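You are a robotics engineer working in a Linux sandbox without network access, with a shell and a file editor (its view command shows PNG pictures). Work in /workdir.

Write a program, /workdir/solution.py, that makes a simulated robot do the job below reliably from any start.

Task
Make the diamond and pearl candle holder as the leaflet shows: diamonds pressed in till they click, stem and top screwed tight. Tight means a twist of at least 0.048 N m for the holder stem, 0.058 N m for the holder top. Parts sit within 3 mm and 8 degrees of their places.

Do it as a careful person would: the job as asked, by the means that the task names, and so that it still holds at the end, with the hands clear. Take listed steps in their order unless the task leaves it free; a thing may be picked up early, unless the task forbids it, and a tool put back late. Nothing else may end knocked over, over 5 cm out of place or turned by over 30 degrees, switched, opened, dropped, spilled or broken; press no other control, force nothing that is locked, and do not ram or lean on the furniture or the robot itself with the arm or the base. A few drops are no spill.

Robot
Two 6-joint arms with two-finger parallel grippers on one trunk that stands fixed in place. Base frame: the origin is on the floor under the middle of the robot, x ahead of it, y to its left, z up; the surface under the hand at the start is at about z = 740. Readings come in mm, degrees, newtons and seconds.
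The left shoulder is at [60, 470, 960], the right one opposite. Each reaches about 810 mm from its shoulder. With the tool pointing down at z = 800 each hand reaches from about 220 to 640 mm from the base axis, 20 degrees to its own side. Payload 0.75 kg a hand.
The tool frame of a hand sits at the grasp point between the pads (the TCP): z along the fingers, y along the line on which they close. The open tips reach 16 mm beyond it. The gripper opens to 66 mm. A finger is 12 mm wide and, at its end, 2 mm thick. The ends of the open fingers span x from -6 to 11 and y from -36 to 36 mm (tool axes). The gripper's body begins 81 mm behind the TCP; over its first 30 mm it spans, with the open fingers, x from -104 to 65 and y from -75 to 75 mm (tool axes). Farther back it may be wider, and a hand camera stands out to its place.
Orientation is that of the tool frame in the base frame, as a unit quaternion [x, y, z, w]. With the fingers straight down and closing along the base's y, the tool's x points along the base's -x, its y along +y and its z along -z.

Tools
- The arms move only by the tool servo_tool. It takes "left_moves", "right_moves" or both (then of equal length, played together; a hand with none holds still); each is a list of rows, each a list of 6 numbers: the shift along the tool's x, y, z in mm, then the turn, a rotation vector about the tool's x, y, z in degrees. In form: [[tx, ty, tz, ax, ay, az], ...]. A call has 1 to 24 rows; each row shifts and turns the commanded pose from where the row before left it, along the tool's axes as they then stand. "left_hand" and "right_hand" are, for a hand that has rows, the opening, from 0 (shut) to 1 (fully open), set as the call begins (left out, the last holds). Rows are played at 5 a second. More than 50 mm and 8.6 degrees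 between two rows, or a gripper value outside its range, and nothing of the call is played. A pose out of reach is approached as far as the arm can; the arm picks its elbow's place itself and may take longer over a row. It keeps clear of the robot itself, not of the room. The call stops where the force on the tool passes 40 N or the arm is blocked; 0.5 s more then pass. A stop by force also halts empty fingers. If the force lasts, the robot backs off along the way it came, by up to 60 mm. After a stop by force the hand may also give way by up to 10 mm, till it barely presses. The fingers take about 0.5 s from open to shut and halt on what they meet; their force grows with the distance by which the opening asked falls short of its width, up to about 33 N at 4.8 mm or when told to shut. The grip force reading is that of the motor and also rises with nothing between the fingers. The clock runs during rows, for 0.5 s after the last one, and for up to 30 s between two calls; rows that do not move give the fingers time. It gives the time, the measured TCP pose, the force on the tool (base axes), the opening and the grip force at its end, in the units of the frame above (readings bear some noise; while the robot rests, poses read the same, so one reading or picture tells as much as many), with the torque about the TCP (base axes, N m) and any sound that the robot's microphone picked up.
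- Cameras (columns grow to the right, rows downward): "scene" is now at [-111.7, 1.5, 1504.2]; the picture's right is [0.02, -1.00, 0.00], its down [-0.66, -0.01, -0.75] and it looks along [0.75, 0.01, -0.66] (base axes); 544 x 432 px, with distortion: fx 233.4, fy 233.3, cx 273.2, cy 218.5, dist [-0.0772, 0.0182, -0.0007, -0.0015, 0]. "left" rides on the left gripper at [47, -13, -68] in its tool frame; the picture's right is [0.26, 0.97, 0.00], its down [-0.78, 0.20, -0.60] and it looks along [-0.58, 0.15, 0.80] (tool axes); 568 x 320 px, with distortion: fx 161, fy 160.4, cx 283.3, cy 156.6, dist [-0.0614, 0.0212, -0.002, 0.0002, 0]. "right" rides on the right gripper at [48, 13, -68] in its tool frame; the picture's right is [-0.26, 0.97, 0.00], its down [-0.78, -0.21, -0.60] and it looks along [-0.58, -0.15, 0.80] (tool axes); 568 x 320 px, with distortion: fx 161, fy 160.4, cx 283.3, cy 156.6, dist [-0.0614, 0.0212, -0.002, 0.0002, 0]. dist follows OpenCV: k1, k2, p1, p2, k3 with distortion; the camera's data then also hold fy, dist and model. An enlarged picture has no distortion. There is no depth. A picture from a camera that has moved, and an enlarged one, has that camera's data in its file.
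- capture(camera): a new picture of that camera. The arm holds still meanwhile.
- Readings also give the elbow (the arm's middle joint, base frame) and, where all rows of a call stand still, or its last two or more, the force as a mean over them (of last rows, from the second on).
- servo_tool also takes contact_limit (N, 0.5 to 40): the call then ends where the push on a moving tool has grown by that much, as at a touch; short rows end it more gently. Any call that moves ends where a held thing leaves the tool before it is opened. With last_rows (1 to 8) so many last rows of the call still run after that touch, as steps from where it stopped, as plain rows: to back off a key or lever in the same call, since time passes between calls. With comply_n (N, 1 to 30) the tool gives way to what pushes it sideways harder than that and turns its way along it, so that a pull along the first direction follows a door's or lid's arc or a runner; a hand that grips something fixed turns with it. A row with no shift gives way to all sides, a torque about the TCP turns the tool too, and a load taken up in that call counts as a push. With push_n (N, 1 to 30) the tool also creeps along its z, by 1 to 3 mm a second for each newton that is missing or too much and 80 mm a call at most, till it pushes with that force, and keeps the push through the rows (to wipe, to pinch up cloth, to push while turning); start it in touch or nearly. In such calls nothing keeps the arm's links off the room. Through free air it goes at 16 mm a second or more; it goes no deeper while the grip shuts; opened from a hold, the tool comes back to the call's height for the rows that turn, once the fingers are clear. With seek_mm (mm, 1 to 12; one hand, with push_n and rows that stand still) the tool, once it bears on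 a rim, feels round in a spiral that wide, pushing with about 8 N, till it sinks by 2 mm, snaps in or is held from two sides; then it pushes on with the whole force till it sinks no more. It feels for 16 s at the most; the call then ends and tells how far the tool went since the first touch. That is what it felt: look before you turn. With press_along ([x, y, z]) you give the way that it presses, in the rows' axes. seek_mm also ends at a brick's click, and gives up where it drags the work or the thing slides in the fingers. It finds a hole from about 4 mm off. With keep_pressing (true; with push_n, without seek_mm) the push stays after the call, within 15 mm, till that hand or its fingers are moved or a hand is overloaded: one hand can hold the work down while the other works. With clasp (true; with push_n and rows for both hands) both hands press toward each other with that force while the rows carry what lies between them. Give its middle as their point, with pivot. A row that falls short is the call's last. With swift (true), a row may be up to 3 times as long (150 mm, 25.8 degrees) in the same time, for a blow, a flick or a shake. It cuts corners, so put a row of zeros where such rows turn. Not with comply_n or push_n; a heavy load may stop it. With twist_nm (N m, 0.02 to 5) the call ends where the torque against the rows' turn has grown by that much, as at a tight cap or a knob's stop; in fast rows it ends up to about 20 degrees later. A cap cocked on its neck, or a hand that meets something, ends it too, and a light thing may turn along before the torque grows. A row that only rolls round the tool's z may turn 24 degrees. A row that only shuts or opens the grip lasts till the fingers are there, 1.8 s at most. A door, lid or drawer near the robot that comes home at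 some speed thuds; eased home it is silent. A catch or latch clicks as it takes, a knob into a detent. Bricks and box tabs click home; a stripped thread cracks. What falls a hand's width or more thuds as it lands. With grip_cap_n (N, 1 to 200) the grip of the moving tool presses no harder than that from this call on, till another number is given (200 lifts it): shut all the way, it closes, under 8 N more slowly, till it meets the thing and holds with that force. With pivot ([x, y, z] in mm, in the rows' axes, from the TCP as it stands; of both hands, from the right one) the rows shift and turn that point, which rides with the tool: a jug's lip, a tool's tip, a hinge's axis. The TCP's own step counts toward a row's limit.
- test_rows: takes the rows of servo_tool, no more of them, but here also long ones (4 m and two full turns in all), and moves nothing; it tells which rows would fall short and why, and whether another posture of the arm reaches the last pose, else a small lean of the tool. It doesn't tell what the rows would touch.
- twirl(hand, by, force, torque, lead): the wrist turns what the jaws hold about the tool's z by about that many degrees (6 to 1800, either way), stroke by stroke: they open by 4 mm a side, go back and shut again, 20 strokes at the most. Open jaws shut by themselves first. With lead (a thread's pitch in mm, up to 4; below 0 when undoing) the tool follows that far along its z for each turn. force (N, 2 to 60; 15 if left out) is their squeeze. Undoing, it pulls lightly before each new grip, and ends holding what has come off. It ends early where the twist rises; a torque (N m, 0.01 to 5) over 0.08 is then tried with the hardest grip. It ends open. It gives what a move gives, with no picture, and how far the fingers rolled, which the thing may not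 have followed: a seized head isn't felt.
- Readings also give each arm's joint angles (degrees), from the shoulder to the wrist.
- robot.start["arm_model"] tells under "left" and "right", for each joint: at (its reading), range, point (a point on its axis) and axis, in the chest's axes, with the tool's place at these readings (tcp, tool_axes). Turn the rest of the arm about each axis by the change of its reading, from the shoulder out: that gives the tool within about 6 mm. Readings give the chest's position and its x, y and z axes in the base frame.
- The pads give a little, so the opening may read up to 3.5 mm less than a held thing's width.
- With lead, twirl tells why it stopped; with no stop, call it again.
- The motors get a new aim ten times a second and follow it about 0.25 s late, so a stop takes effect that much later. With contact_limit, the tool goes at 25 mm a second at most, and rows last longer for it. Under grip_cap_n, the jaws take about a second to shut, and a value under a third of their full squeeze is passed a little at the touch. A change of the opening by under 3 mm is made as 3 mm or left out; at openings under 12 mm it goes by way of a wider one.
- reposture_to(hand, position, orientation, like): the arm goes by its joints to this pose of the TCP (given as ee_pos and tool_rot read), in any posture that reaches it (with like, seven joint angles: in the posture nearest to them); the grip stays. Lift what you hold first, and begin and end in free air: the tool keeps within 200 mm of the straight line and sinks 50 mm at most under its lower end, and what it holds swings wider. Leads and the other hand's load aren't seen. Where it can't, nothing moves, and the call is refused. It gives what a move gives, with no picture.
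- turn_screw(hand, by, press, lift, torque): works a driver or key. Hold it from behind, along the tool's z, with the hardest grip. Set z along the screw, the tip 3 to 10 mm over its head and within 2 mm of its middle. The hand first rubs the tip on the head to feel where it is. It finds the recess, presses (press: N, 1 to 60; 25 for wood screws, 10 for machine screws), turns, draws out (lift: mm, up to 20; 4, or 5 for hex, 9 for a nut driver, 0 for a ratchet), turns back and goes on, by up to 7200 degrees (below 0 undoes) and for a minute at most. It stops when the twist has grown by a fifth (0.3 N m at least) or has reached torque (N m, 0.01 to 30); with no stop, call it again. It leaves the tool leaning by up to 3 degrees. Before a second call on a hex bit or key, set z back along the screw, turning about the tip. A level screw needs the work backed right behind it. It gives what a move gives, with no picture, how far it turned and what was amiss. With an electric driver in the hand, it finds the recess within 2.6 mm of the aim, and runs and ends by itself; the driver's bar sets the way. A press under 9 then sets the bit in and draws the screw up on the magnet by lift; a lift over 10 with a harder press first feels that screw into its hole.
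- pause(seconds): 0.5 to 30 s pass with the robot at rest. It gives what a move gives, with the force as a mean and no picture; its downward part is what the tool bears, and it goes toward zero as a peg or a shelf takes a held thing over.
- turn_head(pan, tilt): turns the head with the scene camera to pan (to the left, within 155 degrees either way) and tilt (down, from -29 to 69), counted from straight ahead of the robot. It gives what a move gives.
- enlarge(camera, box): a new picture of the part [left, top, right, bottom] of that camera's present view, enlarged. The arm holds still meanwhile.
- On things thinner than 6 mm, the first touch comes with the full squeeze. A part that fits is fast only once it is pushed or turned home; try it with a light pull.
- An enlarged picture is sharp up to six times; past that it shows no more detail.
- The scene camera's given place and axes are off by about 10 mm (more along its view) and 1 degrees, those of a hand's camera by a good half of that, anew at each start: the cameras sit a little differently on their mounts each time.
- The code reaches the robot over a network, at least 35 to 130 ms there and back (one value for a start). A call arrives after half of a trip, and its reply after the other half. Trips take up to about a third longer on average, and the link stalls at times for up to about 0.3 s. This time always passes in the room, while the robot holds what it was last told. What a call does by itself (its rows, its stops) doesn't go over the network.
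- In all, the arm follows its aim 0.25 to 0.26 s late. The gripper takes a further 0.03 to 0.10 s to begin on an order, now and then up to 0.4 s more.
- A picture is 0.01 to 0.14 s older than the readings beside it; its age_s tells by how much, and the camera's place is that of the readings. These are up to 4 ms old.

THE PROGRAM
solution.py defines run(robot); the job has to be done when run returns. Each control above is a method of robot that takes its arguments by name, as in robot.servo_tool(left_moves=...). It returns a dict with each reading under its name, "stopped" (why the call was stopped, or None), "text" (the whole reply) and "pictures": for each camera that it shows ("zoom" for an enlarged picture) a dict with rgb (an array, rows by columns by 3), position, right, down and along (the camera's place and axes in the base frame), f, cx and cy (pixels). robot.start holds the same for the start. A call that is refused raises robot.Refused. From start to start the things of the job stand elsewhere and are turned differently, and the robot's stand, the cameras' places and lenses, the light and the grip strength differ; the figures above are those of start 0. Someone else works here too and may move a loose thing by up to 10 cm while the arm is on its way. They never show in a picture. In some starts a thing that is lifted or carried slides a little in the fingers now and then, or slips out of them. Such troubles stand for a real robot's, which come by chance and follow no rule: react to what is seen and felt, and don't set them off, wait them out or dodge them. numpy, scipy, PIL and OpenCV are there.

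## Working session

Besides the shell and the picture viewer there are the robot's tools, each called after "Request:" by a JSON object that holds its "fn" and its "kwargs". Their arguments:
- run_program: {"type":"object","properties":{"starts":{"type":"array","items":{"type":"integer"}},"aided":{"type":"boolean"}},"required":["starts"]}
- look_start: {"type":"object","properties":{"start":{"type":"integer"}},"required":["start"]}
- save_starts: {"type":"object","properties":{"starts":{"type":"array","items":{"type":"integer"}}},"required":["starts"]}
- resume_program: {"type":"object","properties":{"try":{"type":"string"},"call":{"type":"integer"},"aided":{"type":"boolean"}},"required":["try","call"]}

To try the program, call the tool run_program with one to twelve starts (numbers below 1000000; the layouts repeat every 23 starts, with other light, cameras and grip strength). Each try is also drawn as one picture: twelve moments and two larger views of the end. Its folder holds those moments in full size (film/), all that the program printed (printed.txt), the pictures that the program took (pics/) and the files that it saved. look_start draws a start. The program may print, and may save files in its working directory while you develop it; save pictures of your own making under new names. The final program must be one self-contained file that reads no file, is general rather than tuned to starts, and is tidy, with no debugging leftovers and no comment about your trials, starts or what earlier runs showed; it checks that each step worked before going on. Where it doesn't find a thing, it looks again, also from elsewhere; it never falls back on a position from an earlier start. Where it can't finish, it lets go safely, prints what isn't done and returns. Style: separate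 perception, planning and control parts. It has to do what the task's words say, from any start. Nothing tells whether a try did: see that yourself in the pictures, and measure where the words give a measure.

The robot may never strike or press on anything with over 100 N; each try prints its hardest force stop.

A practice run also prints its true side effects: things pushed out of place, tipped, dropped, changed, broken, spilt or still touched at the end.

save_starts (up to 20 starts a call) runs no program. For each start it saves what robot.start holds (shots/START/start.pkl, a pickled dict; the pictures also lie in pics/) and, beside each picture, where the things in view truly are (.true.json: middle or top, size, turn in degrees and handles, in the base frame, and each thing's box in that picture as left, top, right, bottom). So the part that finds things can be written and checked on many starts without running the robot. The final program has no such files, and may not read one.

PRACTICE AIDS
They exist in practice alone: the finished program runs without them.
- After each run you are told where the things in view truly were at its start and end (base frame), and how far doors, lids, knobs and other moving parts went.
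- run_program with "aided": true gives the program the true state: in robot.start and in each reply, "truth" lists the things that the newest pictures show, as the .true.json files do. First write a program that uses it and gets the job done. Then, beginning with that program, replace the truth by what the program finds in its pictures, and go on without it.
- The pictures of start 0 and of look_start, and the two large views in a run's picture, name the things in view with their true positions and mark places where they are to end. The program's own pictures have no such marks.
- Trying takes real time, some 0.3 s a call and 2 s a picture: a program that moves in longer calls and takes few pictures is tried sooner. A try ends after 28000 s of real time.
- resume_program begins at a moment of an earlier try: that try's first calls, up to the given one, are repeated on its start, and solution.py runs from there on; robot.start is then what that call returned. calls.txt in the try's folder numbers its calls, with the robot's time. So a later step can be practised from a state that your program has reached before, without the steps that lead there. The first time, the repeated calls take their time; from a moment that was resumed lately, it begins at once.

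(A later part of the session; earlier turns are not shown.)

```bash
cd /workdir; cat src/60_rig* src/70_handling*
```

```text
# ======================================================================================
# Control: getting about and looking
# ======================================================================================


class Trouble(Exception):
    """A step did not go as planned and may be tried afresh."""


def check(reply, doing):
    if reply["stopped"]:
        raise Trouble(f"{doing}: {reply['stopped']}")


class Rig:
    """Both arms and all cameras, with what is known about them and about the table."""

    def __init__(self, robot):
        self.robot = robot
        self.calibration = Calibration(robot.start)
        self.arms = [Arm(robot, side, self.calibration) for side in SIDES]
        self.scene = Scene({}, [ROBOT_PLATE])

    def arms_for(self, point):
        return sorted(self.arms, key=lambda arm: np.linalg.norm(point - arm.kinematics.shoulder))

    def go(self, arm, q, gap=None, solids=None):
        """Takes an arm to a posture, keeping the hand and what it holds away from things."""
        if q is None:
            raise Trouble(f"a pose is out of the {arm.side} arm's reach")
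        narrows = gap is not None and gap < arm.gap
        spheres = hand_spheres(arm.side, round(gap if narrows else arm.gap))
        spheres = spheres if arm.held is None else np.vstack([spheres, arm.held.spheres()])
        route = plan_route(arm.kinematics, arm.joints, q, spheres, solids or self.scene.solids())
        check(arm.follow(route, gap if narrows else None, rest=1), f"moving the {arm.side} arm")
        if gap is not None and abs(gap - arm.gap) > 2:
            arm.set_gap(gap, 2)

    def swing(self, arm, q):
        """Takes an arm to a posture the direct way."""
        if q is None:
            raise Trouble(f"a pose is out of the {arm.side} arm's reach")
        check(arm.follow(joint_path(arm.kinematics, [arm.joints, q]), rest=1), f"turning the {arm.side} wrist")

    def park(self, arm, solids=None):
        q = posture(arm.kinematics, pose(DOWNWARD, (290, 470 * arm.sign, 990)))
        if effort(q, arm.joints) > 8:
            self.go(arm, q, None if arm.held else OPENING, solids)

    def use(self, arm):
        """Gets the other arm out of this one's way."""
        for other in self.arms:
            if other is not arm:
                self.park(other)
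        return arm

    def overview(self):
        """A picture of the whole table."""
        for arm in self.arms:
            self.park(arm)
        whole = self.calibration.place(View(self.robot.capture(camera="scene")["pictures"]["scene"], "scene"))
        replies = [self.robot.enlarge(camera="scene", box=zoom_box(whole, tile)) for tile in TILES]
        return overhead(whole, [self.calibration.place(View(r["pictures"]["zoom"], "scene")) for r in replies])

    def survey(self):
        """Finds the foot and the loose parts anew."""
        scene = self.scene
        search = Search(self.overview(), scene)
        trace_view(search.view)
        if scene.foot is not None:
            fit = measure_holder(search.view, scene, span=8)
            trace("holder", round(fit.support, 2), fit.T[:3, 3] - scene.foot.position)
        if scene.foot is None or fit.support < 0.3:
            share, foot = search.best(FOOT)
            trace("foot", round(share, 2), foot and foot.position)
            if foot is None:
                raise Trouble("the foot is not in sight")
            scene.foot = Part(FOOT, flat_pose(*foot.position[:2], azimuth_of(foot.T[:3, 0])))
        scene.loose, scene.pegs = search.loose_parts(), search.pegs()

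    def face(self, arm, points, slope, distance=110.0, avoid=()):
        """Aims the hand's camera at some points, at that angle from the vertical, and returns the direction."""
        middle, now = (points.min(0) + points.max(0)) / 2, arm.joints
        distance += np.linalg.norm(points - middle, axis=1).max() * 0.8

        def cost(q, direction):
            apart = min((angle_between(direction, other) for other in avoid), default=45)
            return 0.1 * effort(q, now) + abs(angle_between(direction, -Z) - slope) + 2 * max(45 - apart, 0)

        for farther in (0, 50, 110):
            for q, direction in viewpoints(arm, middle, distance + farther, self.scene.solids(), cost):
                self.go(arm, q, OPENING)
                return direction
        raise Trouble(f"the {arm.side} hand cannot get a close view")

    def look_at(self, arm, points, slopes):
        """Close views of some points, one at each of some angles from the vertical and all well apart."""
        views, directions = [], []
        for slope in slopes:
            directions.append(self.face(arm, points, slope, avoid=directions))
            views.append(arm.zoom(points))
        return views

    def calibrate(self):
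        """Finds the errors of all cameras and joints from pictures of the fingers and the two stands."""
        self.robot.turn_head(pan=0, tilt=48)
        view, scene = self.overview(), self.scene
        scene.walls = [ROBOT_PLATE, *filter(None, [find_leaflet(view)])]
        fits = find_stands(view)
        if len(fits) < len(STANDS):
            raise Trouble("a stand is not in sight")
        seen = {stand: inverse(view.T) @ fit.T for stand, fit in fits.items()}
        marks = {stand: self.calibration.add_landmark(fit.T) for stand, fit in fits.items()}
        for stand, mark in marks.items():
            self.calibration.add(view, mark, fit_shape([view], stand.shape, view.T @ seen[stand], LOOSE, (2, 1.5)))
        stem = rod(85, 0, 100).moved(self.calibration.landmark(marks[DIAMOND_STAND]))
        solids = scene.walls + [Solid(pose(position=(620, 0, TABLE)), (340, 700, 68)), stem]
        for arm in self.arms:
            self.sight_fingers(arm, view, solids)
            nearest = min(STANDS, key=lambda stand: np.linalg.norm(fits[stand].T[:3, 3] - arm.kinematics.shoulder))
            self.sight_stand(arm, nearest, marks[nearest], solids)
            self.park(arm, solids)
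        scene.stands = {stand: self.calibration.landmark(mark) for stand, mark in marks.items()}
        trace("residuals", [round(float(np.linalg.norm(self.calibration.residual(s))), 1) for s in self.calibration.sightings])

    def sight_fingers(self, arm, table, solids):
        """Looks at the hand's own fingertips where bare table lies behind them."""
        def upper_part(view, points):
            return transform(inverse(view.hand), points)[:, 2] < -15

        tips, eye = box((-8, 3, 14), (-50, -40, -28, 28, 40, 50), (-10, 5, 22)), self.calibration.mount(arm.side)[:3, 3]
        light = cv2.erode(np.minimum(table.gray / np.median(table.gray), 1), disc(12))

        def darkness(T):
            camera, rays = transform(T, eye), (tips - eye) @ T[:3, :3].T
            return -sample(light, table.project(camera + rays * (TABLE - camera[2]) / rays[:, 2:])[None]).mean()

        poses = [pose(rotation(Z * yaw) @ DOWNWARD, (x, y * arm.sign, 862))
                 for x in (300, 350, 400) for y in range(150, 500, 60) for yaw in range(0, 360, 30)]
        fits = []
        for T in sorted(poses, key=darkness):
            q = posture(arm.kinematics, T)
            if q is None or clearance(hand_spheres(arm.side, OPENING), T, solids) < 20:
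                continue
            self.go(arm, q, OPENING, solids)
            view = arm.zoom(transform(arm.pose, box((0,), (-52, 52), (-15, 30))))
            shape = Shape(finger_ends(view.gap), contrast=1, spacing=0.6)
            fit = locate(view, shape, view.hand, self.calibration.doubt(view, None), 0.5, upper_part)
            fit = fit_shape([view], shape, fit.T, LOOSE, (0.6, 0.5), upper_part)
            trace("fingers", arm.side, round(fit.support, 2), fit.count, difference(fit.T, view.hand))
            fits.append((fit.support * (np.linalg.norm(difference(fit.T, view.hand)[:3]) < 4.5), fit, view))
            if fits[-1][0] > 0.78 or len(fits) == 4:
                break
        support, fit, view = max(fits, key=lambda entry: entry[0], default=(0, None, None))
        if support < 0.55:
            raise Trouble(f"the {arm.side} hand's fingers were not made out")
        self.calibration.add(view, None, fit)

    def sight_stand(self, arm, stand, mark, solids, wanted=7):
        """Looks at a stand from postures that differ as much as they can."""
        options = [q for distance in (280, 200) for q, direction in viewpoints(
            arm, self.calibration.landmark(mark)[:3, 3], distance, solids, lambda q, _: effort(q, arm.read_joints),
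            22.0, SIGHT_LINES[:1]) if direction[2] < -0.6]
        tried, good = [], 0
        while options and good < wanted and len(tried) < 2 * wanted:
            tried.append(max(options, key=lambda q: min((effort(q, other) for other in tried), default=0)))
            self.go(arm, tried[-1], OPENING, solids)
            T = self.calibration.landmark(mark)
            view = arm.zoom(transform(T, stand.shape.solids[0] * (1.2 if good else 1.6)))
            fit = locate(view, stand.shape, T, self.calibration.doubt(view, mark), 1.5)
            fit = fit_shape([view], stand.shape, fit.T, LOOSE, (2, 1.5))
            trace("stand", arm.side, round(fit.support, 2), fit.count, difference(fit.T, T))
            if fit.support > 0.62 and fit.count > 80:
                self.calibration.add(view, mark, fit)
                good += 1
        if good < 4:
            raise Trouble(f"the {arm.side} hand's camera did not make out the {stand.name}")


# ======================================================================================
# Control: taking, putting down and mounting
# ======================================================================================

SURE = 0.33  # share of an outline that has to lie on edges for a part to count as seen


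class Worker:
    """Handles the parts, and checks after each move that it did what it was meant to."""

    def __init__(self, rig):
        self.rig, self.scene = rig, rig.scene

    def inspect(self, part):
        """Measures a roughly placed part from close by; tells whether it is there."""
        arm = self.rig.use(self.rig.arms_for(part.position)[0])
        views = self.rig.look_at(arm, part.outline(12), (10, 40))
        fit = measure_part(views, part, self.scene)
        trace_fit("inspect " + part.kind.name, fit, part, views)
        if fit.support < SURE:
            return False
        part.T = fit.T
        if part.kind in (WHITE_PEARL, PINK_PEARL):
            part.kind = PINK_PEARL if is_pink(views[0], part) else WHITE_PEARL
        return True

    def reach(self, arm, T, doing, tolerance=3.0):
        """Comes straight onto a pose; goes back if something is in the way."""
        start = arm.pose
        reply = arm.descend(T)
        miss = arm.pose[:3, 3] - T[:3, 3]
        trace("  reach", doing, miss, reply["stopped"])
        if reply["stopped"] or np.linalg.norm(miss) > tolerance:
            arm.move(start, 8.0, learn=False)
            raise Trouble(f"{doing}: {reply['stopped'] or 'something is in the way'}")

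    def shut(self, arm, kind, squeeze):
        """Closes the fingers and tells whether they hold something as wide as a part of that kind."""
        arm.set_gap(0, 5 if squeeze > 40 else 8, grip_cap_n=squeeze)
        trace("  shut", arm.gap)
        return abs(arm.gap - kind.width) < 3.5

    def let_go(self, arm, kind, rise):
        arm.set_gap(release_gap(kind), 3)
        arm.held = None
        arm.move(shifted(arm.pose, Z * rise), 7.0)

    def pick(self, arm, part, grasp):
        """Takes a part after a last look at it, and lifts it."""
        self.rig.go(self.rig.use(arm), posture(arm.kinematics, shifted(grasp.tool, grasp.back), BARELY), grasp.gap)
        view = arm.zoom(part.outline(7))
        fit = confirm_part(view, part)
        trace_fit("  confirm", fit, part, [view])
        if fit.support < 0.8 * SURE:
            raise Trouble(f"the {part.kind.name} is no longer where it was")
        shift = fit.T[:3, 3] - part.position
        part.T = shifted(part.T, shift)
        self.reach(arm, shifted(grasp.tool, shift), f"reaching for the {part.kind.name}")
        if not self.shut(arm, part.kind, part.kind.squeeze):
            arm.set_gap(grasp.gap, 3)
            arm.move(shifted(arm.pose, grasp.back), 7.0)
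            raise Trouble(f"the fingers missed the {part.kind.name}")
        arm.held = settled(upright_in_hand(part.moved(inverse(arm.pose))))
        self.scene.loose = [other for other in self.scene.loose if other is not part]
        check(arm.move(shifted(arm.pose, grasp.back), 6.0), f"lifting the {part.kind.name}")
        self.measure_held(arm)

    def measure_held(self, arm):
        """Looks how the part lies between the fingers now."""
        held = arm.held
        if abs(arm.gap - held.kind.width) > 4.5:
            raise Trouble(f"the {held.kind.name} has left the fingers")
        if held.kind is not FOOT:
            view = arm.zoom(transform(arm.pose, held.outline(7)))
            fit = measure_held(view, held)
            trace_fit("  held", fit, held, [view], view.hand)
            if fit.support > 0.6 * SURE:
                arm.held = Part(held.kind, fit.T)

    def measure_holder(self, arm, span=6.0):
        """Looks where the holder stands now."""
        points = np.vstack([part.outline(span) for part in self.scene.holder()])
        view = arm.zoom(points)
        fit = measure_holder(view, self.scene, [arm.held.moved(view.hand)] if arm.held else [], span)
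        trace_fit("  holder", fit, self.scene.foot, [view])
        if fit.support < SURE:
            raise Trouble("the holder is no longer where it was")
        self.scene.foot.T = flat_pose(*fit.T[:2, 3], azimuth_of(fit.T[:3, 0]))

    def set_down(self, arm):
        """Leaves the held part on the table, as near to upright as the hand can put it, and returns it."""
        kind = arm.held.kind
        solids = self.scene.solids([self.scene.foot] if kind is FOOT else [])
        if kind is FOOT:
            _, T = plan_site(arm, arm.held, self.scene)
        else:
            _, T = plan_rest(arm, arm.held, free_spots(arm, self.scene), solids)
        if T is None:
            raise Trouble(f"there is no way to put the {kind.name} down")
        planned = arm.held
        self.rig.go(arm, posture(arm.kinematics, shifted(T, Z * 35), BARELY), solids=solids)
        self.measure_held(arm)
        lowest = [(part.spheres()[:, 2] - part.spheres()[:, 3]).min() for part in (planned.moved(T), arm.held.moved(T))]
        self.reach(arm, shifted(T, Z * (lowest[0] - lowest[1])), f"putting the {kind.name} down", 6.0)
        part = arm.held.moved(arm.pose)
        self.let_go(arm, kind, 35)
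        if kind is FOOT:
            self.scene.foot.T = flat_pose(*part.position[:2], azimuth_of(part.T[:3, 0]))
        else:
            self.scene.loose.append(part)
        return part

    def insert(self, arm, seat, T):
        """Lowers the held part onto its seat and lets it go there."""
        kind, height = seat.kind, seat.entry - seat.proud
        self.rig.go(arm, posture(arm.kinematics, shifted(T, Z * (height + HOVER)), BARELY))
        for _ in range(4):
            self.measure_held(arm)
            self.measure_holder(arm)
            T = upright_over(arm.pose, arm.held, transform(self.scene.foot.T, seat.position) + Z * seat.proud)
            if posture(arm.kinematics, T, BARELY) is None:
                raise Trouble(f"the {kind.name} has swung in the fingers")
            check(arm.descend(shifted(T, Z * (height + 3))), f"bringing the {kind.name} to its place")
            trace_truth("  over", arm, T)
            for stop in (max(height - 5.5, 0), 0)[:1 + (height > 5.5)]:
                reply = arm.move(shifted(T, Z * stop), 2.5 if stop or height < 8 else 4.0, learn=False)
                trace_truth("  in", arm, shifted(T, Z * stop))
                if reply["stopped"] or arm.pose[2, 3] - T[2, 3] > stop + 2.5:
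                    break
            else:
                if kind in THREADS:
                    arm.press(5, arm.held.position, 3)
                    trace_truth("  pressed", arm, T)
                    arm.ease()
                self.scene.mounted.append(seat)
                return self.let_go(arm, kind, height + HOVER)
            arm.move(shifted(T, Z * (height + HOVER)), 5.0, learn=False)
        raise Trouble(f"the {kind.name} does not go into its place")

    def sits(self, arm, seat, proud=0.0):
        """Looks from the side whether a part is in its place on the holder."""
        self.rig.face(arm, np.vstack([part.outline() for part in self.scene.holder()]), 50, 80)
        self.measure_holder(arm)
        *others, expected = self.scene.holder()
        expected.T = shifted(expected.T, Z * proud)
        view = arm.zoom(expected.outline(8))
        fit = confirm_part(view, expected, others)
        trace_fit("  sits", fit, expected, [view])
        return fit.support > 0.8 * SURE and np.linalg.norm(fit.T[:3, 3] - expected.position) < 3.0

    def press_home(self, arm, seat):
        """Presses on a diamond with the shut fingers, harder and harder; tells whether it has clicked."""
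        top = seat.position + Z * (DIAMOND.height(180) + 1.0)
        _, T = plan_press(arm, transform(self.scene.foot.T, top), self.scene.solids())
        if T is None:
            raise Trouble("a diamond is out of reach")
        self.rig.go(arm, posture(arm.kinematics, shifted(T, Z * 22), BARELY), 0)
        self.measure_holder(arm)
        T[:3, 3] = transform(self.scene.foot.T, top) - T[:3, :3] @ FINGERTIPS
        self.reach(arm, T, "reaching for a diamond", 4.0)
        arm.heard = ""
        for more, rows in ((15, 5), (6, 3), (6, 3), (6, 3)):
            reply = arm.press(more, FINGERTIPS, rows, 3)
            trace("  press", more, reply[arm.side + "_force"], arm.pose[:3, 3] - T[:3, 3], arm.heard)
            if "snap" in arm.heard or reply["stopped"]:
                break
        arm.move(shifted(T, Z * 25), 6.0, learn=False)
        return "snap" in arm.heard

    def screw(self, arm, seat):
        """Turns a part that stands on its thread, stroke by stroke, until the twist tells twice that it is tight."""
        kind, thread, turned, stops = seat.kind, THREADS[seat.kind], 0.0, 0
        clear = kind.height(180) - thread.grip[2] + TIP + 12

        def grip_pose(above=0.0):
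            proud = max(seat.proud - PITCH * turned / 360, 0)
            return wound_back(arm, transform(self.scene.foot.T, seat.position) + Z * (proud + above), thread.grip)

        self.rig.go(arm, posture(arm.kinematics, grip_pose(clear), BARELY), thread.gap)
        while stops < 2:
            self.measure_holder(arm)
            self.reach(arm, grip_pose(), f"reaching for the {kind.name}", 4.0)
            gripped = self.shut(arm, kind, thread.squeeze)
            if gripped:
                arm.press(thread.push, thread.grip, 2, 1)
                step, twist = (2.5, thread.tight) if stops else (7.5, thread.seated)
                reply, stroke = arm.turn_about(thread.grip, STROKE, step, twist_nm=twist)
                turned += stroke
                stops = 0 if "torque" not in (reply["stopped"] or "") else 2 if stops and stroke < 45 else 1
                trace_turn(f"  stroke {stroke:.0f} {turned:.0f} {stops}", arm, reply)
                if stops == 2:
                    arm.press(thread.push, thread.grip, 2, 1)
                    trace_turn("  extra", arm, arm.turn_about(thread.grip, thread.extra, 2.5)[0])
                arm.ease()
                self.scene.foot.T[:2, 3] = transform(arm.pose, thread.grip)[:2]
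            arm.set_gap(thread.gap, 3)
            going_on = gripped and stops < 2 and turned < 6 * 360
            check(arm.move(shifted(arm.pose, Z * (14 if going_on else clear)), 7.0), f"leaving the {kind.name}")
            if going_on:
                self.rig.swing(arm, posture(arm.kinematics, grip_pose(14), BARELY))
            elif stops < 2:
                raise Trouble(f"the {kind.name} does not get tight")
```

```bash
cd /workdir; cat src/90_job* dev/devrun.py dev/devlib.py dev/build.sh dev/cases.py
```

```text
# ======================================================================================
# The job
# ======================================================================================

ATTEMPTS = 8


class Job:
    """Works through the leaflet's steps, and starts a step afresh when something goes wrong in it."""

    def __init__(self, robot):
        self.robot, self.rig = robot, Rig(robot)
        self.worker, self.scene = Worker(self.rig), self.rig.scene
        self.pending = None  # the seat of a part that has been put in but is not yet checked and fast
        self.steps = [None] + [seat.kind for seat in SEATS]

    def run(self):
        while self.steps:
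            trace_step(self)
            for _ in range(ATTEMPTS):
                try:
                    self.rig.calibrate() if self.steps[0] is None else self.mount(self.steps[0])
                    break
                except (Trouble, self.robot.Refused) as trouble:
                    print("Trying again:", trouble)
                    trace("TROUBLE", trouble)
                    self.recover()
            else:
                print("Not done:", ", ".join(kind.name for kind in self.steps if kind))
                break
            del self.steps[0]
        self.recover()

    def recover(self):
        """Gets both hands empty and out of the way."""
        for arm in self.rig.arms:
            try:
                if arm.held is not None and abs(arm.gap - arm.held.kind.width) < 4.5:
                    self.worker.set_down(arm)
                arm.held = None
                self.rig.park(arm)
            except (Trouble, self.robot.Refused) as trouble:
                print("While clearing the hands:", trouble)
                trace("TROUBLE 2", trouble)

    def mount(self, kind):
        """One step of the leaflet."""
        self.rig.survey()
        if self.pending is None:
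            self.bring_holder()
            self.pending = self.put_in(kind)
        seat, arm = self.pending, self.rig.use(self.arm_for(self.pending))
        if not self.worker.sits(arm, seat, seat.proud if kind in THREADS else 0):
            self.scene.mounted.remove(seat)
            self.pending = None
            raise Trouble(f"the {kind.name} is not in its place")
        if kind is DIAMOND and not self.worker.press_home(arm, seat):
            raise Trouble("a diamond has not clicked")
        if kind in THREADS:
            self.worker.screw(arm, seat)
            if not self.worker.sits(arm, seat):
                raise Trouble(f"the {kind.name} is not fully screwed down")
        self.pending = None

    def arm_for(self, seat):
        """Of the arms that reach a seat well, the one that is nearer to it now."""
        place = transform(self.scene.foot.T, seat.position)
        return min(self.rig.arms, key=lambda arm: np.linalg.norm(arm.pose[:3, 3] - place)
                   + 30 * max(np.linalg.norm((place - arm.kinematics.shoulder)[:2]) - 570, 0))

    def bring_holder(self):
        """Moves the foot to where both hands reach it."""
        foot = self.scene.foot
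        if np.linalg.norm(foot.position - SITE) > 45 and not self.scene.mounted:
            if not self.worker.inspect(foot):
                raise Trouble("the foot is not where it seemed to be")
            foot.T = flat_pose(*foot.position[:2], azimuth_of(foot.T[:3, 0]))
            arm = self.take(foot)
            if arm is None:
                raise Trouble("there is no way to take the foot")
            self.worker.set_down(arm)
            self.worker.measure_holder(arm)

    def take(self, part):
        """Picks up a part with the arm that does so best, and returns that arm; None if neither can."""
        for arm in self.rig.arms_for(part.position):
            cost, grasp = plan_grasp(arm, part, self.scene)
            trace("grasp", arm.side, cost, grasp and (angle_between(grasp.tool[:3, 2], -Z), angle_between(grasp.held.axis, -Z), grasp.held.position))
            if grasp is not None:
                self.worker.pick(arm, part, grasp)
                return arm
        return None

    def fetch(self, kind):
        """Picks up the nearest loose part of some kind and returns the arm that holds it."""
        for part in sorted(self.scene.loose, key=lambda part: part.position[0]):
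            if part.kind is kind:
                if not self.worker.inspect(part):
                    self.scene.loose.remove(part)
                    self.scene.dismissed.append(part)
                elif part.kind is kind and (arm := self.take(part)):
                    return arm
        raise Trouble(f"no {kind.name} is to be had")

    def put_in(self, kind):
        """Brings a part to its seat, turning it upright on the table first if need be, and returns the seat."""
        arm, seats = self.fetch(kind), self.scene.free_seats(kind)[:None if kind is DIAMOND else 1]
        for _ in range(5):
            way = plan_mount(arm, arm.held, seats, self.scene)[1] if mountable(arm.held) else None
            if way is not None:
                self.worker.insert(arm, *way)
                return way[0]
            part = self.worker.set_down(arm)
            arm = self.worker.inspect(part) and self.take(part)
            if not arm:
                break
        raise Trouble(f"the {kind.name} could not be turned upright")


def run(robot):
    Job(robot).run()


# ---------------- development wrapper
import os as _os, io as _io, traceback as _tb
_R=None; _n=[0]; _t0=_time.process_time(); _w0=_time.time()
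def P(*a):
    global _out
    if _out is None: _out=open('o.txt','w')
    print('[%d]'%(_R.n+_R.base) if _R else '',*a,file=_out,flush=True)
_NAMES={'holder foot':'holder foot','white pearl':'large white pearl','pink pearl':'large pink pearl','pearl band':'pearl band','candle':'votive candle','diamond':'large diamond','holder stem':'holder stem','holder top':'holder top'}
_OFF={'holder foot':-9,'diamond':3.6,'candle':-7.6}
def _truth(part,T):
    c=T[:3,3]-T[:3,2]*_OFF.get(part.kind.name,0); o=[t for t in _R.fresh or [] if t['name']==_NAMES[part.kind.name]]
    if not o: return ''
    t=min(o,key=lambda t:np.linalg.norm(np.array(t['centre'])-c))
    return 'err %s truetilt %s'%((c-np.array(t['centre'])).round(1),t['tilt'])+(' yawerr %.0f'%wrap(azimuth_of(T[:3,0])-t['yaw'],60) if part.kind is FOOT else '')
def _draw(name,views,shape,T,T0=None):
    ims=[]
    for v in views:
        im=cv2.resize(v.rgb[...,::-1],None,fx=1,fy=1)
        for U,c in((T0,(0,0,255)),(T,(0,255,0))):
            if U is None: continue
            for u in visible_contour(v,shape,U).pixels[::2]: cv2.circle(im,tuple(np.rint(u*16).astype(int)),10,c,-1,cv2.LINE_AA,4)
        ims.append(im)
    _os.makedirs('fits',exist_ok=True); cv2.imwrite('fits/%04d_%s.jpg'%(_R.n+_R.base,name.split()[0]),np.hstack(ims))
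def trace_fit(name,fit,part,views,frame=np.eye(4)):
    T=frame@fit.T
    P(name,'sup %.2f n %d'%(fit.support,fit.count),'at',T[:3,3].round(1),'tilt %.0f'%angle_between(T[:3,2],Z),'moved',(fit.T[:3,3]-part.position).round(1),'%.0f deg'%angle_between(fit.T[:3,2],part.axis),_truth(part,T))
    _draw(name,views,part.kind.shape,T)
    _os.makedirs('cases',exist_ok=True)
    _dump((name,fit,Part(part.kind,part.T.copy()),views,_J.scene,_R.fresh,[a.held for a in _J.rig.arms]),'cases/%04d_%s.pkl'%(_R.n+_R.base,name.split()[0]),True)
def trace_view(v):
    _os.makedirs('fits',exist_ok=True); cv2.imwrite('fits/%04d_map.jpg'%(_R.n+_R.base),v.rgb[...,::-1])
    _os.makedirs('cases',exist_ok=True); _dump((v,_J.scene,_R.whole),'cases/%04d_map.pkl'%(_R.n+_R.base),True)
def trace_truth(name,arm,T):
    P(name,'miss',(arm.pose[:3,3]-T[:3,3]).round(1),'F',_R.readings[arm.side+'_force'],'gap',arm.gap,_R.readings['stopped'] or '')
def trace_turn(name,arm,reply):
    extra=''
    if _R.truth is not None:
        _R.capture(camera='scene'); t={u['name']:u for u in _R.fresh}; f=t.get('holder foot')
        extra=' '.join('%s %s yaw %.0f t%s'%(k[7:],t[k]['centre'],wrap(t[k]['yaw']-(f['yaw'] if f and k!='holder foot' else 0)),t[k]['tilt']) for k in('holder foot','holder stem','holder top') if k in t and t[k]['centre'][0]<430)
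    P(name,arm.pose[:3,3].round(1),'F',reply[arm.side+'_force'],'Mz',reply[arm.side+'_wrist_torque'][2],'gap',arm.gap,(reply['stopped'] or '')[:60],extra)
def _singletons():
    d={('g',k):v for k,v in globals().items() if isinstance(v,(type,Kind,Stand))and getattr(v,'__module__',None)==Kind.__module__}
    d.update({('seat',i):s for i,s in enumerate(SEATS)}); d['robot']=_R; return d
class _Pk(_pickle.Pickler):
    def persistent_id(s,o): return s.ids.get(id(o))
    def reducer_override(s,o):
        if isinstance(o,View):
            st={k:v for k,v in o.__dict__.items() if k not in('gray','gradient','grain','sharpness')}
            st['rgb']=None if not s.rgb else ('png',cv2.imencode('.png',o.rgb)[1].tobytes()); return (object.__new__,(View,),st)
        return NotImplemented
class _Un(_pickle.Unpickler):
    def persistent_load(s,k): return _singletons()[k]
def _dump(o,f,rgb=False):
    with open(f,'wb') as h: p=_Pk(h); p.ids={id(v):k for k,v in _singletons().items()}; p.rgb=rgb; p.dump(o)
def trace_step(job):
    k=len(job.steps); P('=== STEP',14-k,job.steps[0] and job.steps[0].name,'t %.0f cpu %.0f wall %.0f'%(_R.time,_time.process_time()-_t0,_time.time()-_w0))
    _dump((job,_R.n+_R.base,_R.readings),'step%02d.pkl'%(14-k))
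class Logged2(Logged):
    base=0; fresh=None; whole=None
    def __getattr__(s,name):
        call=Logged.__getattr__(s,name)
        def f(**kw):
            r=call(**kw)
            if name in('capture','enlarge'): s.fresh=r.get('truth')
            else: s.readings=r
            if name=='capture': s.whole=r.get('truth')
            return r
        return f
_run=run
def run(robot):
    global _R,_J
    _R=Logged2(robot); _R.readings=robot.start
    if RESUME and robot.start.get('time',1)>0:
        _J,_R.base,_=_Un(open('/workdir/runs/'+RESUME,'rb')).load()
    else: _J=Job(_R)
    try: _J.run()
    except Exception: P(_tb.format_exc()); raise
    P('END t %.0f cpu %.0f wall %.0f'%(_R.time,_time.process_time()-_t0,_time.time()-_w0),'left',len(_J.steps))
import pickle as _pickle, time as _time
np.set_printoptions(precision=2,suppress=True,linewidth=200)
DOWN=np.diag([-1.,1,-1])
def ori(yaw=0,pitch=0,roll=0): return rotation([0,0,yaw])@DOWN@rotation([0,pitch,0])@rotation([roll,0,0])
_out=None
def P(*a):
    global _out
    if _out is None: _out=open('o.txt','w')
    print(*a,file=_out,flush=True)
def trace(*a): P(*a)
def _strip(r):
    r=dict(r); r['pictures']={k:{a:b for a,b in p.items() if a!='rgb'} for k,p in (r.get('pictures') or {}).items()}; return r
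class Logged:
    def __init__(s,robot):
        s._r=robot; s.start=robot.start; s.Refused=robot.Refused; s._f=open('log.pks','wb'); s.n=0; s.last=robot.start; s.truth=robot.start.get('truth'); s.time=0
        _pickle.dump(('start',{},_strip(robot.start)),s._f)
    def __getattr__(s,name):
        def call(**kw):
            s.n+=1
            try: r=getattr(s._r,name)(**kw)
            except s.Refused as e:
                _pickle.dump((name,kw,str(e)),s._f); s._f.flush(); raise
            _pickle.dump((name,kw,_strip(r)),s._f); s._f.flush(); s.last=r; s.time=r.get('time',s.time)
            if r.get('truth') is not None: s.truth=r['truth']
            return r
        return call
#!/bin/bash
# dev build: dev/build.sh [RUN/stepNN.pkl]
cd /workdir; { cat src/*.py dev/devlib.py dev/devrun.py; echo "RESUME='$1'"; [ -n "$2" ] && cat $2; } > solution.py; python3 -m py_compile solution.py; python3 -m pyflakes solution.py 2>/dev/null | grep -v "redefinition\|imported but"
exec(open('/workdir/dev/lib.py').read())
import __main__
def _singletons():
    d={('g',k):v for k,v in globals().items() if isinstance(v,(type,Kind,Stand))}
    d.update({('seat',i):s for i,s in enumerate(SEATS)}); d['robot']=None; return d
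class _Un(pickle.Unpickler):
    def persistent_load(s,k): return _singletons().get(k)
    def find_class(s,m,n): return globals()[n] if n in globals() and not m.startswith(('numpy','builtins','copyreg')) else super().find_class(m,n)
def fix(v):
    if isinstance(v.rgb,tuple): v.rgb=cv2.imdecode(np.frombuffer(v.rgb[1],np.uint8),1)
    return v
def case(f):
    c=_Un(open(f,'rb')).load()
    for v in ([c[0]] if isinstance(c[0],View) else c[3]): fix(v)
    return c
def cases(pattern):
    for f in sorted(glob.glob('/workdir/runs/'+pattern)): yield f.split('runs/')[1].replace('/cases/',' ').replace('_start',' s')[:-4],case(f)
NAMES={'holder foot':'holder foot','white pearl':'large white pearl','pink pearl':'large pink pearl','pearl band':'pearl band','candle':'votive candle','diamond':'large diamond','holder stem':'holder stem','holder top':'holder top'}
OFFS={'holder foot':-9,'diamond':3.6,'candle':-7.6}
def err(kind,T,truth):
    c=T[:3,3]-T[:3,2]*OFFS.get(kind.name,0); o=[t for t in truth or [] if t['name']==NAMES[kind.name]]
    if not o: return np.full(4,np.nan)
    t=min(o,key=lambda t:np.linalg.norm(np.array(t['centre'])-c)); tilt=angle_between(T[:3,2],Z); d=tilt-t['tilt']
    if kind.two_ended: d=min(d,180-tilt-t['tilt'],key=abs)
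    return np.r_[c-t['centre'],wrap(azimuth_of(T[:3,0])-t['yaw'],60) if kind is FOOT else d]
def crop(v,c,r,items=(),size=260):
    p=v.project(np.array(c,float)); k=v.scale(np.array(c,float))*r*2/size
    M=np.array([[k,0,p[0]-k*size/2],[0,k,p[1]-k*size/2]]); im=cv2.warpAffine(v.rgb[...,::-1],M,(size,size),flags=cv2.INTER_CUBIC|cv2.WARP_INVERSE_MAP)
    for px,col in items:
        for u in (px-M[:,2])/k: cv2.circle(im,tuple(np.rint(u*16).astype(int)),12,col,-1,cv2.LINE_AA,4)
    return im
```

```bash
cd /workdir; cat src/25_cal* src/30_survey*
```

```text
# ======================================================================================
# Perception: where the hands and cameras truly are
# ======================================================================================


@dataclass
class Unknown:
    value: np.ndarray
    spread: np.ndarray

    def __post_init__(self):
        self.value, self.spread = np.array(self.value, float), np.array(self.spread, float)
        self.mean = self.value.copy()


@dataclass
class Sighting:
    view: View
    mark: object  # the key of a landmark, or None for the camera's own hand
    seen: np.ndarray  # its pose in the camera's frame
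    root: np.ndarray  # square root of the information
    slopes: dict = None


class Calibration:
    """Finds the joints' offsets and the cameras' mounts from sightings of fingers and landmarks."""

    JOINT_SPREAD = (1.5, 0.6, 0.6, 4.0, 2.0, 4.0)
    BEND_SPREAD = (1e-3, 0.02, 0.04, 0.2, 0.2, 1e-3)
    VIEW_NOISE = (0.1,) * 3 + (0.25,) * 3

    def __init__(self, start):
        self.kinematics, self.mounts, self.sightings = {}, {}, []
        self.unknowns = {("mount", "scene"): Unknown(np.zeros(6), (1.2,) * 3 + (12.0,) * 3)}
        for side in SIDES:
            self.kinematics[side] = Kinematics(start["arm_model"][side], np.array([0, 0, CHEST]))
            self.mounts[side] = inverse(read_pose(start, side)) @ View(start["pictures"][side], side).stated
            self.unknowns["offsets", side] = Unknown(np.zeros(6), self.JOINT_SPREAD)
            self.unknowns["bend", side] = Unknown(np.zeros(6), self.BEND_SPREAD)
            self.unknowns["mount", side] = Unknown(np.zeros(6), (0.7,) * 3 + (6.0,) * 3)
        self.solve()

    def joint_errors(self, side, q):
        """True joint angles less their readings."""
        bend = self.unknowns["bend", side].value
        return self.unknowns["offsets", side].value + bend * self.kinematics[side].loads(q)

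    def true_pose(self, side, T, q):
        k = self.kinematics[side]
        return k.forward(q + self.joint_errors(side, q)) @ inverse(k.forward(q)) @ T

    def mount(self, camera):
        """Pose of a hand's camera in the tool frame; for the scene camera, relative to its stated pose."""
        step = self.unknowns["mount", camera].value
        return self.mounts.get(camera, np.eye(4)) @ pose(rotation(step[:3]), step[3:])

    def place(self, view):
        """Gives a view the best known poses of its camera and hand."""
        if view.camera == "scene":
            view.T = view.stated @ self.mount("scene") @ view.turn
        else:
            tool = pose(view.stated[:3, :3] @ self.mounts[view.camera][:3, :3].T, view.tool)
            view.hand = self.true_pose(view.camera, tool, view.joints)
            view.T = view.hand @ self.mount(view.camera)
        return view

    def add_landmark(self, T, spread=(30.0, 30.0, 10.0)):
        """Registers a thing that stands flat on the table and returns its key."""
        mark = ("landmark", len(self.unknowns))
        self.unknowns[mark] = Unknown((T[0, 3], T[1, 3], azimuth_of(T[:3, 0])), spread)
        self.solve(0)
        return mark

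    def landmark(self, mark):
        return flat_pose(*self.unknowns[mark].value)

    def sighting(self, view, mark, T, root=np.eye(6)):
        sighting = Sighting(view, mark, inverse(view.T) @ T, root, {})
        keys = [(kind, view.camera) for kind in (("mount", "offsets", "bend") if mark else ("mount",))] + [mark]
        level = self.residual(sighting)
        for key in filter(self.unknowns.__contains__, keys):
            value, columns = self.unknowns[key].value, []
            for i in range(len(value)):
                value[i] += 0.01
                columns.append((self.residual(sighting) - level) / 0.01)
                value[i] -= 0.01
            sighting.slopes[key] = np.array(columns).T
        self.place(view)
        return sighting

    def residual(self, sighting):
        view = self.place(sighting.view)
        expected = self.landmark(sighting.mark) if sighting.mark else view.hand
        return sighting.root @ difference(view.T @ sighting.seen, expected)

    def jacobian(self, sighting):
        J = np.zeros((6, len(self.covariance)))
        for key, slope in sighting.slopes.items():
            J[:, self.slots[key]] = slope
        return J

    def view_noise(self, view, T):
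        """Covariance that a thing's seen pose owes to the camera's unsteadiness."""
        lever = np.eye(6)
        lever[3:, :3] = np.radians(np.cross(np.eye(3), T[:3, 3] - view.eye)).T
        return lever @ np.diag(np.square(self.VIEW_NOISE)) @ lever.T

    def doubt(self, view, mark):
        """Covariance of where a landmark, or the hand, will appear to be in a view."""
        T = self.landmark(mark) if mark else view.hand
        J = self.jacobian(self.sighting(view, mark, T))
        return J @ self.covariance @ J.T + self.view_noise(view, T)

    def add(self, view, mark, fit):
        noise = self.view_noise(view, fit.T) * (1.0 if mark else 0.25)
        information = fit.information @ np.linalg.inv(np.eye(6) + noise @ fit.information)
        values, vectors = np.linalg.eigh((information + information.T) / 2)
        root = np.sqrt(np.maximum(values, 0))[:, None] * vectors.T
        self.sightings.append(self.sighting(view, mark, fit.T, root))
        self.solve()

    def solve(self, rounds=3):
        ends = np.cumsum([len(u.value) for u in self.unknowns.values()])
        self.slots = {key: slice(end - len(u.value), end) for (key, u), end in zip(self.unknowns.items(), ends)}
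        spread = np.concatenate([u.spread for u in self.unknowns.values()])
        self.covariance = np.diag(spread**2)
        for k in range(max(rounds, 1)):
            normal = np.diag(spread**-2)
            pull = normal @ np.concatenate([u.mean - u.value for u in self.unknowns.values()])
            for sighting in self.sightings:
                J, r = self.jacobian(sighting), self.residual(sighting)
                fresh = k == 0 and rounds > 0 and sighting is self.sightings[-1]
                weight = 1.0 if fresh else 1 / (1 + r @ r / 25)
                normal += weight * J.T @ J
                pull -= weight * J.T @ r
            self.covariance = np.linalg.inv(normal)
            for key, unknown in self.unknowns.items():
                unknown.value += (self.covariance @ pull)[self.slots[key]]


# ======================================================================================
# Perception: the whole table, from the head's camera
# ======================================================================================

WORK_AREA = ((240.0, 800.0), (-590.0, 590.0))
TILES = [box((x - 140, x + 140), (y - 155, y + 155), (TABLE + 10,)) for x in (350, 610) for y in (420, 140, -140, -420)]
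MAP_SCALE = 1.25  # pixels per millimetre of the table
LEAST_SHARE = 0.11  # of an outline that has to match for a closer look to be worth while


def overhead(whole, tiles):
    """Joins the head camera's pictures into one that looks straight down from the same eye."""
    (near, far), (right, left) = WORK_AREA
    x, y, z = whole.eye
    rows, columns = int((far - near) * MAP_SCALE), int((left - right) * MAP_SCALE)
    view = View({"rgb": np.zeros((rows, columns, 3), np.uint8), "position": whole.eye, "right": -Y, "down": -X,
                 "along": -Z, "f": (z - TABLE) * MAP_SCALE, "cx": (left - y) * MAP_SCALE,
                 "cy": (far - x) * MAP_SCALE}, "scene")
    view.stated, view.turn = whole.stated, inverse(whole.T) @ view.T
    points = view.on_plane(np.dstack(np.meshgrid(np.arange(columns), np.arange(rows))), TABLE).astype(np.float32)
    base = sample(whole.rgb, whole.project(points)).astype(np.float32)
    total, weight = 1e-3 * base, np.full((rows, columns, 1), 1e-3, np.float32)
    for tile in tiles:
        pixels = tile.project(points)
        border = np.minimum(pixels - 2, [tile.width - 3, tile.height - 3] - pixels).min(2)
        inside = border > 0
        colours = sample(tile.rgb, pixels)[inside].astype(np.float32)
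        share = np.minimum(border[inside], 40)[:, None] ** 2 / 400
        total[inside] += share * colours * np.median(base[inside] / np.maximum(colours, 1), 0)
        weight[inside] += share
    view.rgb = np.clip(total / weight, 0, 255).astype(np.uint8)
    return view


def find_stands(view):
    """The fits of the two dark stands, by kind, as far as they are seen."""
    found = {}
    for darkness in (0.42, 0.33, 0.52):
        for pixels in blobs(opened(view.gray < darkness * np.median(view.gray), 6), 12000 * MAP_SCALE**2):
            centre, _, angle = cv2.minAreaRect(view.on_plane(pixels, TABLE + 7)[:, :2].astype(np.float32))
            options = [(fit_shape([view], kind.shape, flat_pose(*centre, angle + turn), (1.5, 1.5, 5, 15, 15, 15),
                                  (10, 6, 4, 2.5, 1.5)), kind) for kind in STANDS for turn in (0, 90)]
            fit, kind = max(options, key=lambda option: option[0].support - abs(option[0].T[2, 3] - TABLE) / 150)
            if fit.support > (found[kind].support if kind in found else 0.5):
                found[kind] = fit
        if len(found) == len(STANDS):
            break
    return found


def balanced(view):
    """The picture in units of the table's colour, smoothed a little."""
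    rgb = cv2.GaussianBlur(view.rgb, (0, 0), 0.8).astype(np.float32)
    table = view.gray[::4, ::4] > 0.6 * np.percentile(view.gray, 80)
    return rgb / np.median(rgb[::4, ::4][table], 0)


def hue_masks(view):
    red, green, blue = cv2.split(balanced(view) + 0.02)
    return {
        "purple": (blue > 1.17 * green) & (red > 1.05 * green) & (blue > 0.55),
        "pink": (red > 1.3 * green) & (red > 1.1 * blue) & (blue > 0.85 * green) & (red > 0.45),
        "cream": (red > np.where(red > 1.04 * blue, 0.9, 1.2)) & (red < 1.2 * green) & (blue > 0.7 * red),
        "tan": (red > 1.45 * blue) & (green > 1.15 * blue) & (red > 0.5),
    }


def find_leaflet(view):
    """A box that holds the leaflet, or None."""
    red, _, blue = cv2.split(balanced(view))
    paper = opened(closed(red > np.where(red > 1.07 * blue, 1.05, 1.4), 6), 9)
    pieces = [pixels for pixels in blobs(paper, 900 * MAP_SCALE**2) if pixels[:, 1].min() < 10]
    if not pieces:
        return None
    corners = view.on_plane(cv2.convexHull(np.vstack(pieces).astype(np.int32))[:, 0], TABLE)
    yaw = min(np.arange(-40, 40, 0.5), key=lambda yaw: (corners.mean(0) - corners).dot(heading(yaw)).max())
    depth, across = corners @ heading(yaw), corners @ heading(yaw + 90)
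    edge = across[depth < depth.min() + 25]
    middle = heading(yaw) * (depth.min() + 97) + heading(yaw + 90) * (edge.min() + edge.max()) / 2
    return Solid(shifted(flat_pose(*middle[:2], yaw), Z * 150), (100, max(np.ptp(edge) / 2, 420 - np.ptp(edge) / 2) + 12, 150))


class Search:
    """Looks for parts in one wide picture, striking out whatever it has accounted for."""

    def __init__(self, view, scene):
        self.view, self.scene, self.hues = view, scene, hue_masks(view)
        self.scale = view.scale(view.on_plane(np.array([view.width, view.height]) / 2, TABLE))
        self.edges = EdgeMap(view, min(MAP_SCALE / self.scale, 1.0))
        self.open, self.matches = np.ones((view.height, view.width), bool), {}
        for wall in scene.walls:
            self.strike(silhouette(view, transform(wall.T, box(*[(-h, h) for h in wall.half]))))
        outlines = np.zeros((view.height, view.width), np.uint8)
        for stand, T in scene.stands.items():
            seen = fit_shape([view], stand.shape, T, (0.3, 0.3, 1, 5, 5, 1), (5, 3, 2)).T
            corners = transform(seen, stand.shape.solids[0])
            cv2.polylines(outlines, [hull(view, corners), hull(view, corners[1::2])], True, 1, int(5 * self.scale))
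        self.edges.erase(outlines > 0)
        sharp = (view.sharpness > 3.6) & (outlines == 0)
        self.busy = closed(sharp | self.hues["purple"] | self.hues["pink"], 9 * self.scale)

    def strike(self, mask):
        self.open &= ~mask
        self.edges.erase(mask)
        self.matches = {key: found for key, found in self.matches.items()
                        if not any(mask[inside].any() for _, _, inside in found)}

    def account_for(self, part):
        pieces = [part.outline(1.5)] if part.kind is not STEM else [
            transform(part.T, corners * [1.4, 1.4, 1.02]) for corners in STEM.shape.solids]
        for points in pieces:
            self.strike(silhouette(self.view, points))

    def best(self, kind):
        """The likeliest place of a part of some kind: how well it matches there, and the part."""
        found, mask = [], self.busy & self.open
        for pixels in blobs(opened(mask, 30 * self.scale) if kind is FOOT else mask, 3 * kind.radius * self.scale**2):
            if kind.hue:
                pixels = pixels[self.hues[kind.hue][pixels[:, 1], pixels[:, 0]]]
            if len(pixels) > 40 * self.scale**2 and np.ptp(pixels, axis=0).max() > kind.radius * self.scale:
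                key = kind, pixels.tobytes()
                self.matches[key] = self.matches.get(key) or self.match(kind, pixels)
                found += self.matches[key]
        found = [match for match in found if not any(
            other.kind is kind and np.linalg.norm(other.position - match[1].position) < 12 for other in self.scene.dismissed)]
        return max(found, key=lambda match: match[0], default=(0.0, None))[:2]

    def match(self, kind, pixels):
        view, found = self.view, []
        places = view.on_plane(pixels, TABLE + min(kind.radius, 20))
        middle, span = (places.min(0) + places.max(0)) / 2, np.ptp(places, axis=0) / 2
        span = np.full(2, 18.0) if kind is FOOT else span + (6 if kind.ball else 0.3 * kind.radius)
        shifts = box(*[np.arange(-s, s, 1 / MAP_SCALE) for s in span[:2]], (0,))
        poses = [pose(R, view.on_plane(view.project(middle), TABLE + kind.height(angle_between(R[:, 2], Z))))
                 for R in kind.orientations({FOOT: 4, STEM: 8}.get(kind, 18))]
        matches = match_shape([self.edges], kind.shape, poses, shifts)
        for _, share, T in matches[:2] + [match for match in matches[2:] if match[2][2, 2] > 0.99][:1]:
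            pixel, upright = view.project(T[:3, 3]), T[2, 2] > 0.99
            level = self.scene.level(view.on_plane(pixel, T[2, 3] + 12))
            if upright and kind in (DIAMOND, STEM):
                level, share = max(level - 7.5, TABLE), share * (1.5 if kind is STEM and level > TABLE else 1)
            T = pose(T[:3, :3], view.on_plane(pixel, T[2, 3] + level - TABLE))
            part = Part(kind, fit_shape([view], kind.shape, T, (3, 3, 3, 3, 3, 0.5), (3, 2, 1.5), self.struck).T)
            inside = np.nonzero(silhouette(view, part.outline()))
            if len(inside[0]):
                hue = self.hues[kind.hue][inside].mean() / (0.6 if kind.ball else 0.2) if kind.hue else 1.0
                found.append((share * min(hue, 1.0) * self.open[inside].mean(), part, inside))
        return found

    def struck(self, view, points):
        pixels = np.clip(np.rint(view.project(points)).astype(int), 0, [view.width - 1, view.height - 1])
        return ~self.open[pixels[:, 1], pixels[:, 0]]

    def loose_parts(self):
        """The parts that are not yet mounted, the surest of each kind first."""
        for part in self.scene.holder():
            self.account_for(part)
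        parts = []
        for kind in (CANDLE, PINK_PEARL, BAND, TOP, STEM, WHITE_PEARL, DIAMOND):
            for _ in self.scene.free_seats(kind):
                share, part = self.best(kind)
                trace("  found", kind.name, round(share, 2), part and part.position)
                if share < LEAST_SHARE:
                    break
                parts.append(part)
                self.account_for(part)
        return parts

    def pegs(self):
        spots = [self.view.on_plane(pixels.mean(0), TABLE + 17)
                 for pixels in blobs(self.hues["tan"] & self.open, 20 * self.scale**2)]
        return [rod(5.5, TABLE, TABLE + 20.5, centre=spot[:2]) for spot in spots if self.scene.level(spot) > TABLE]
```

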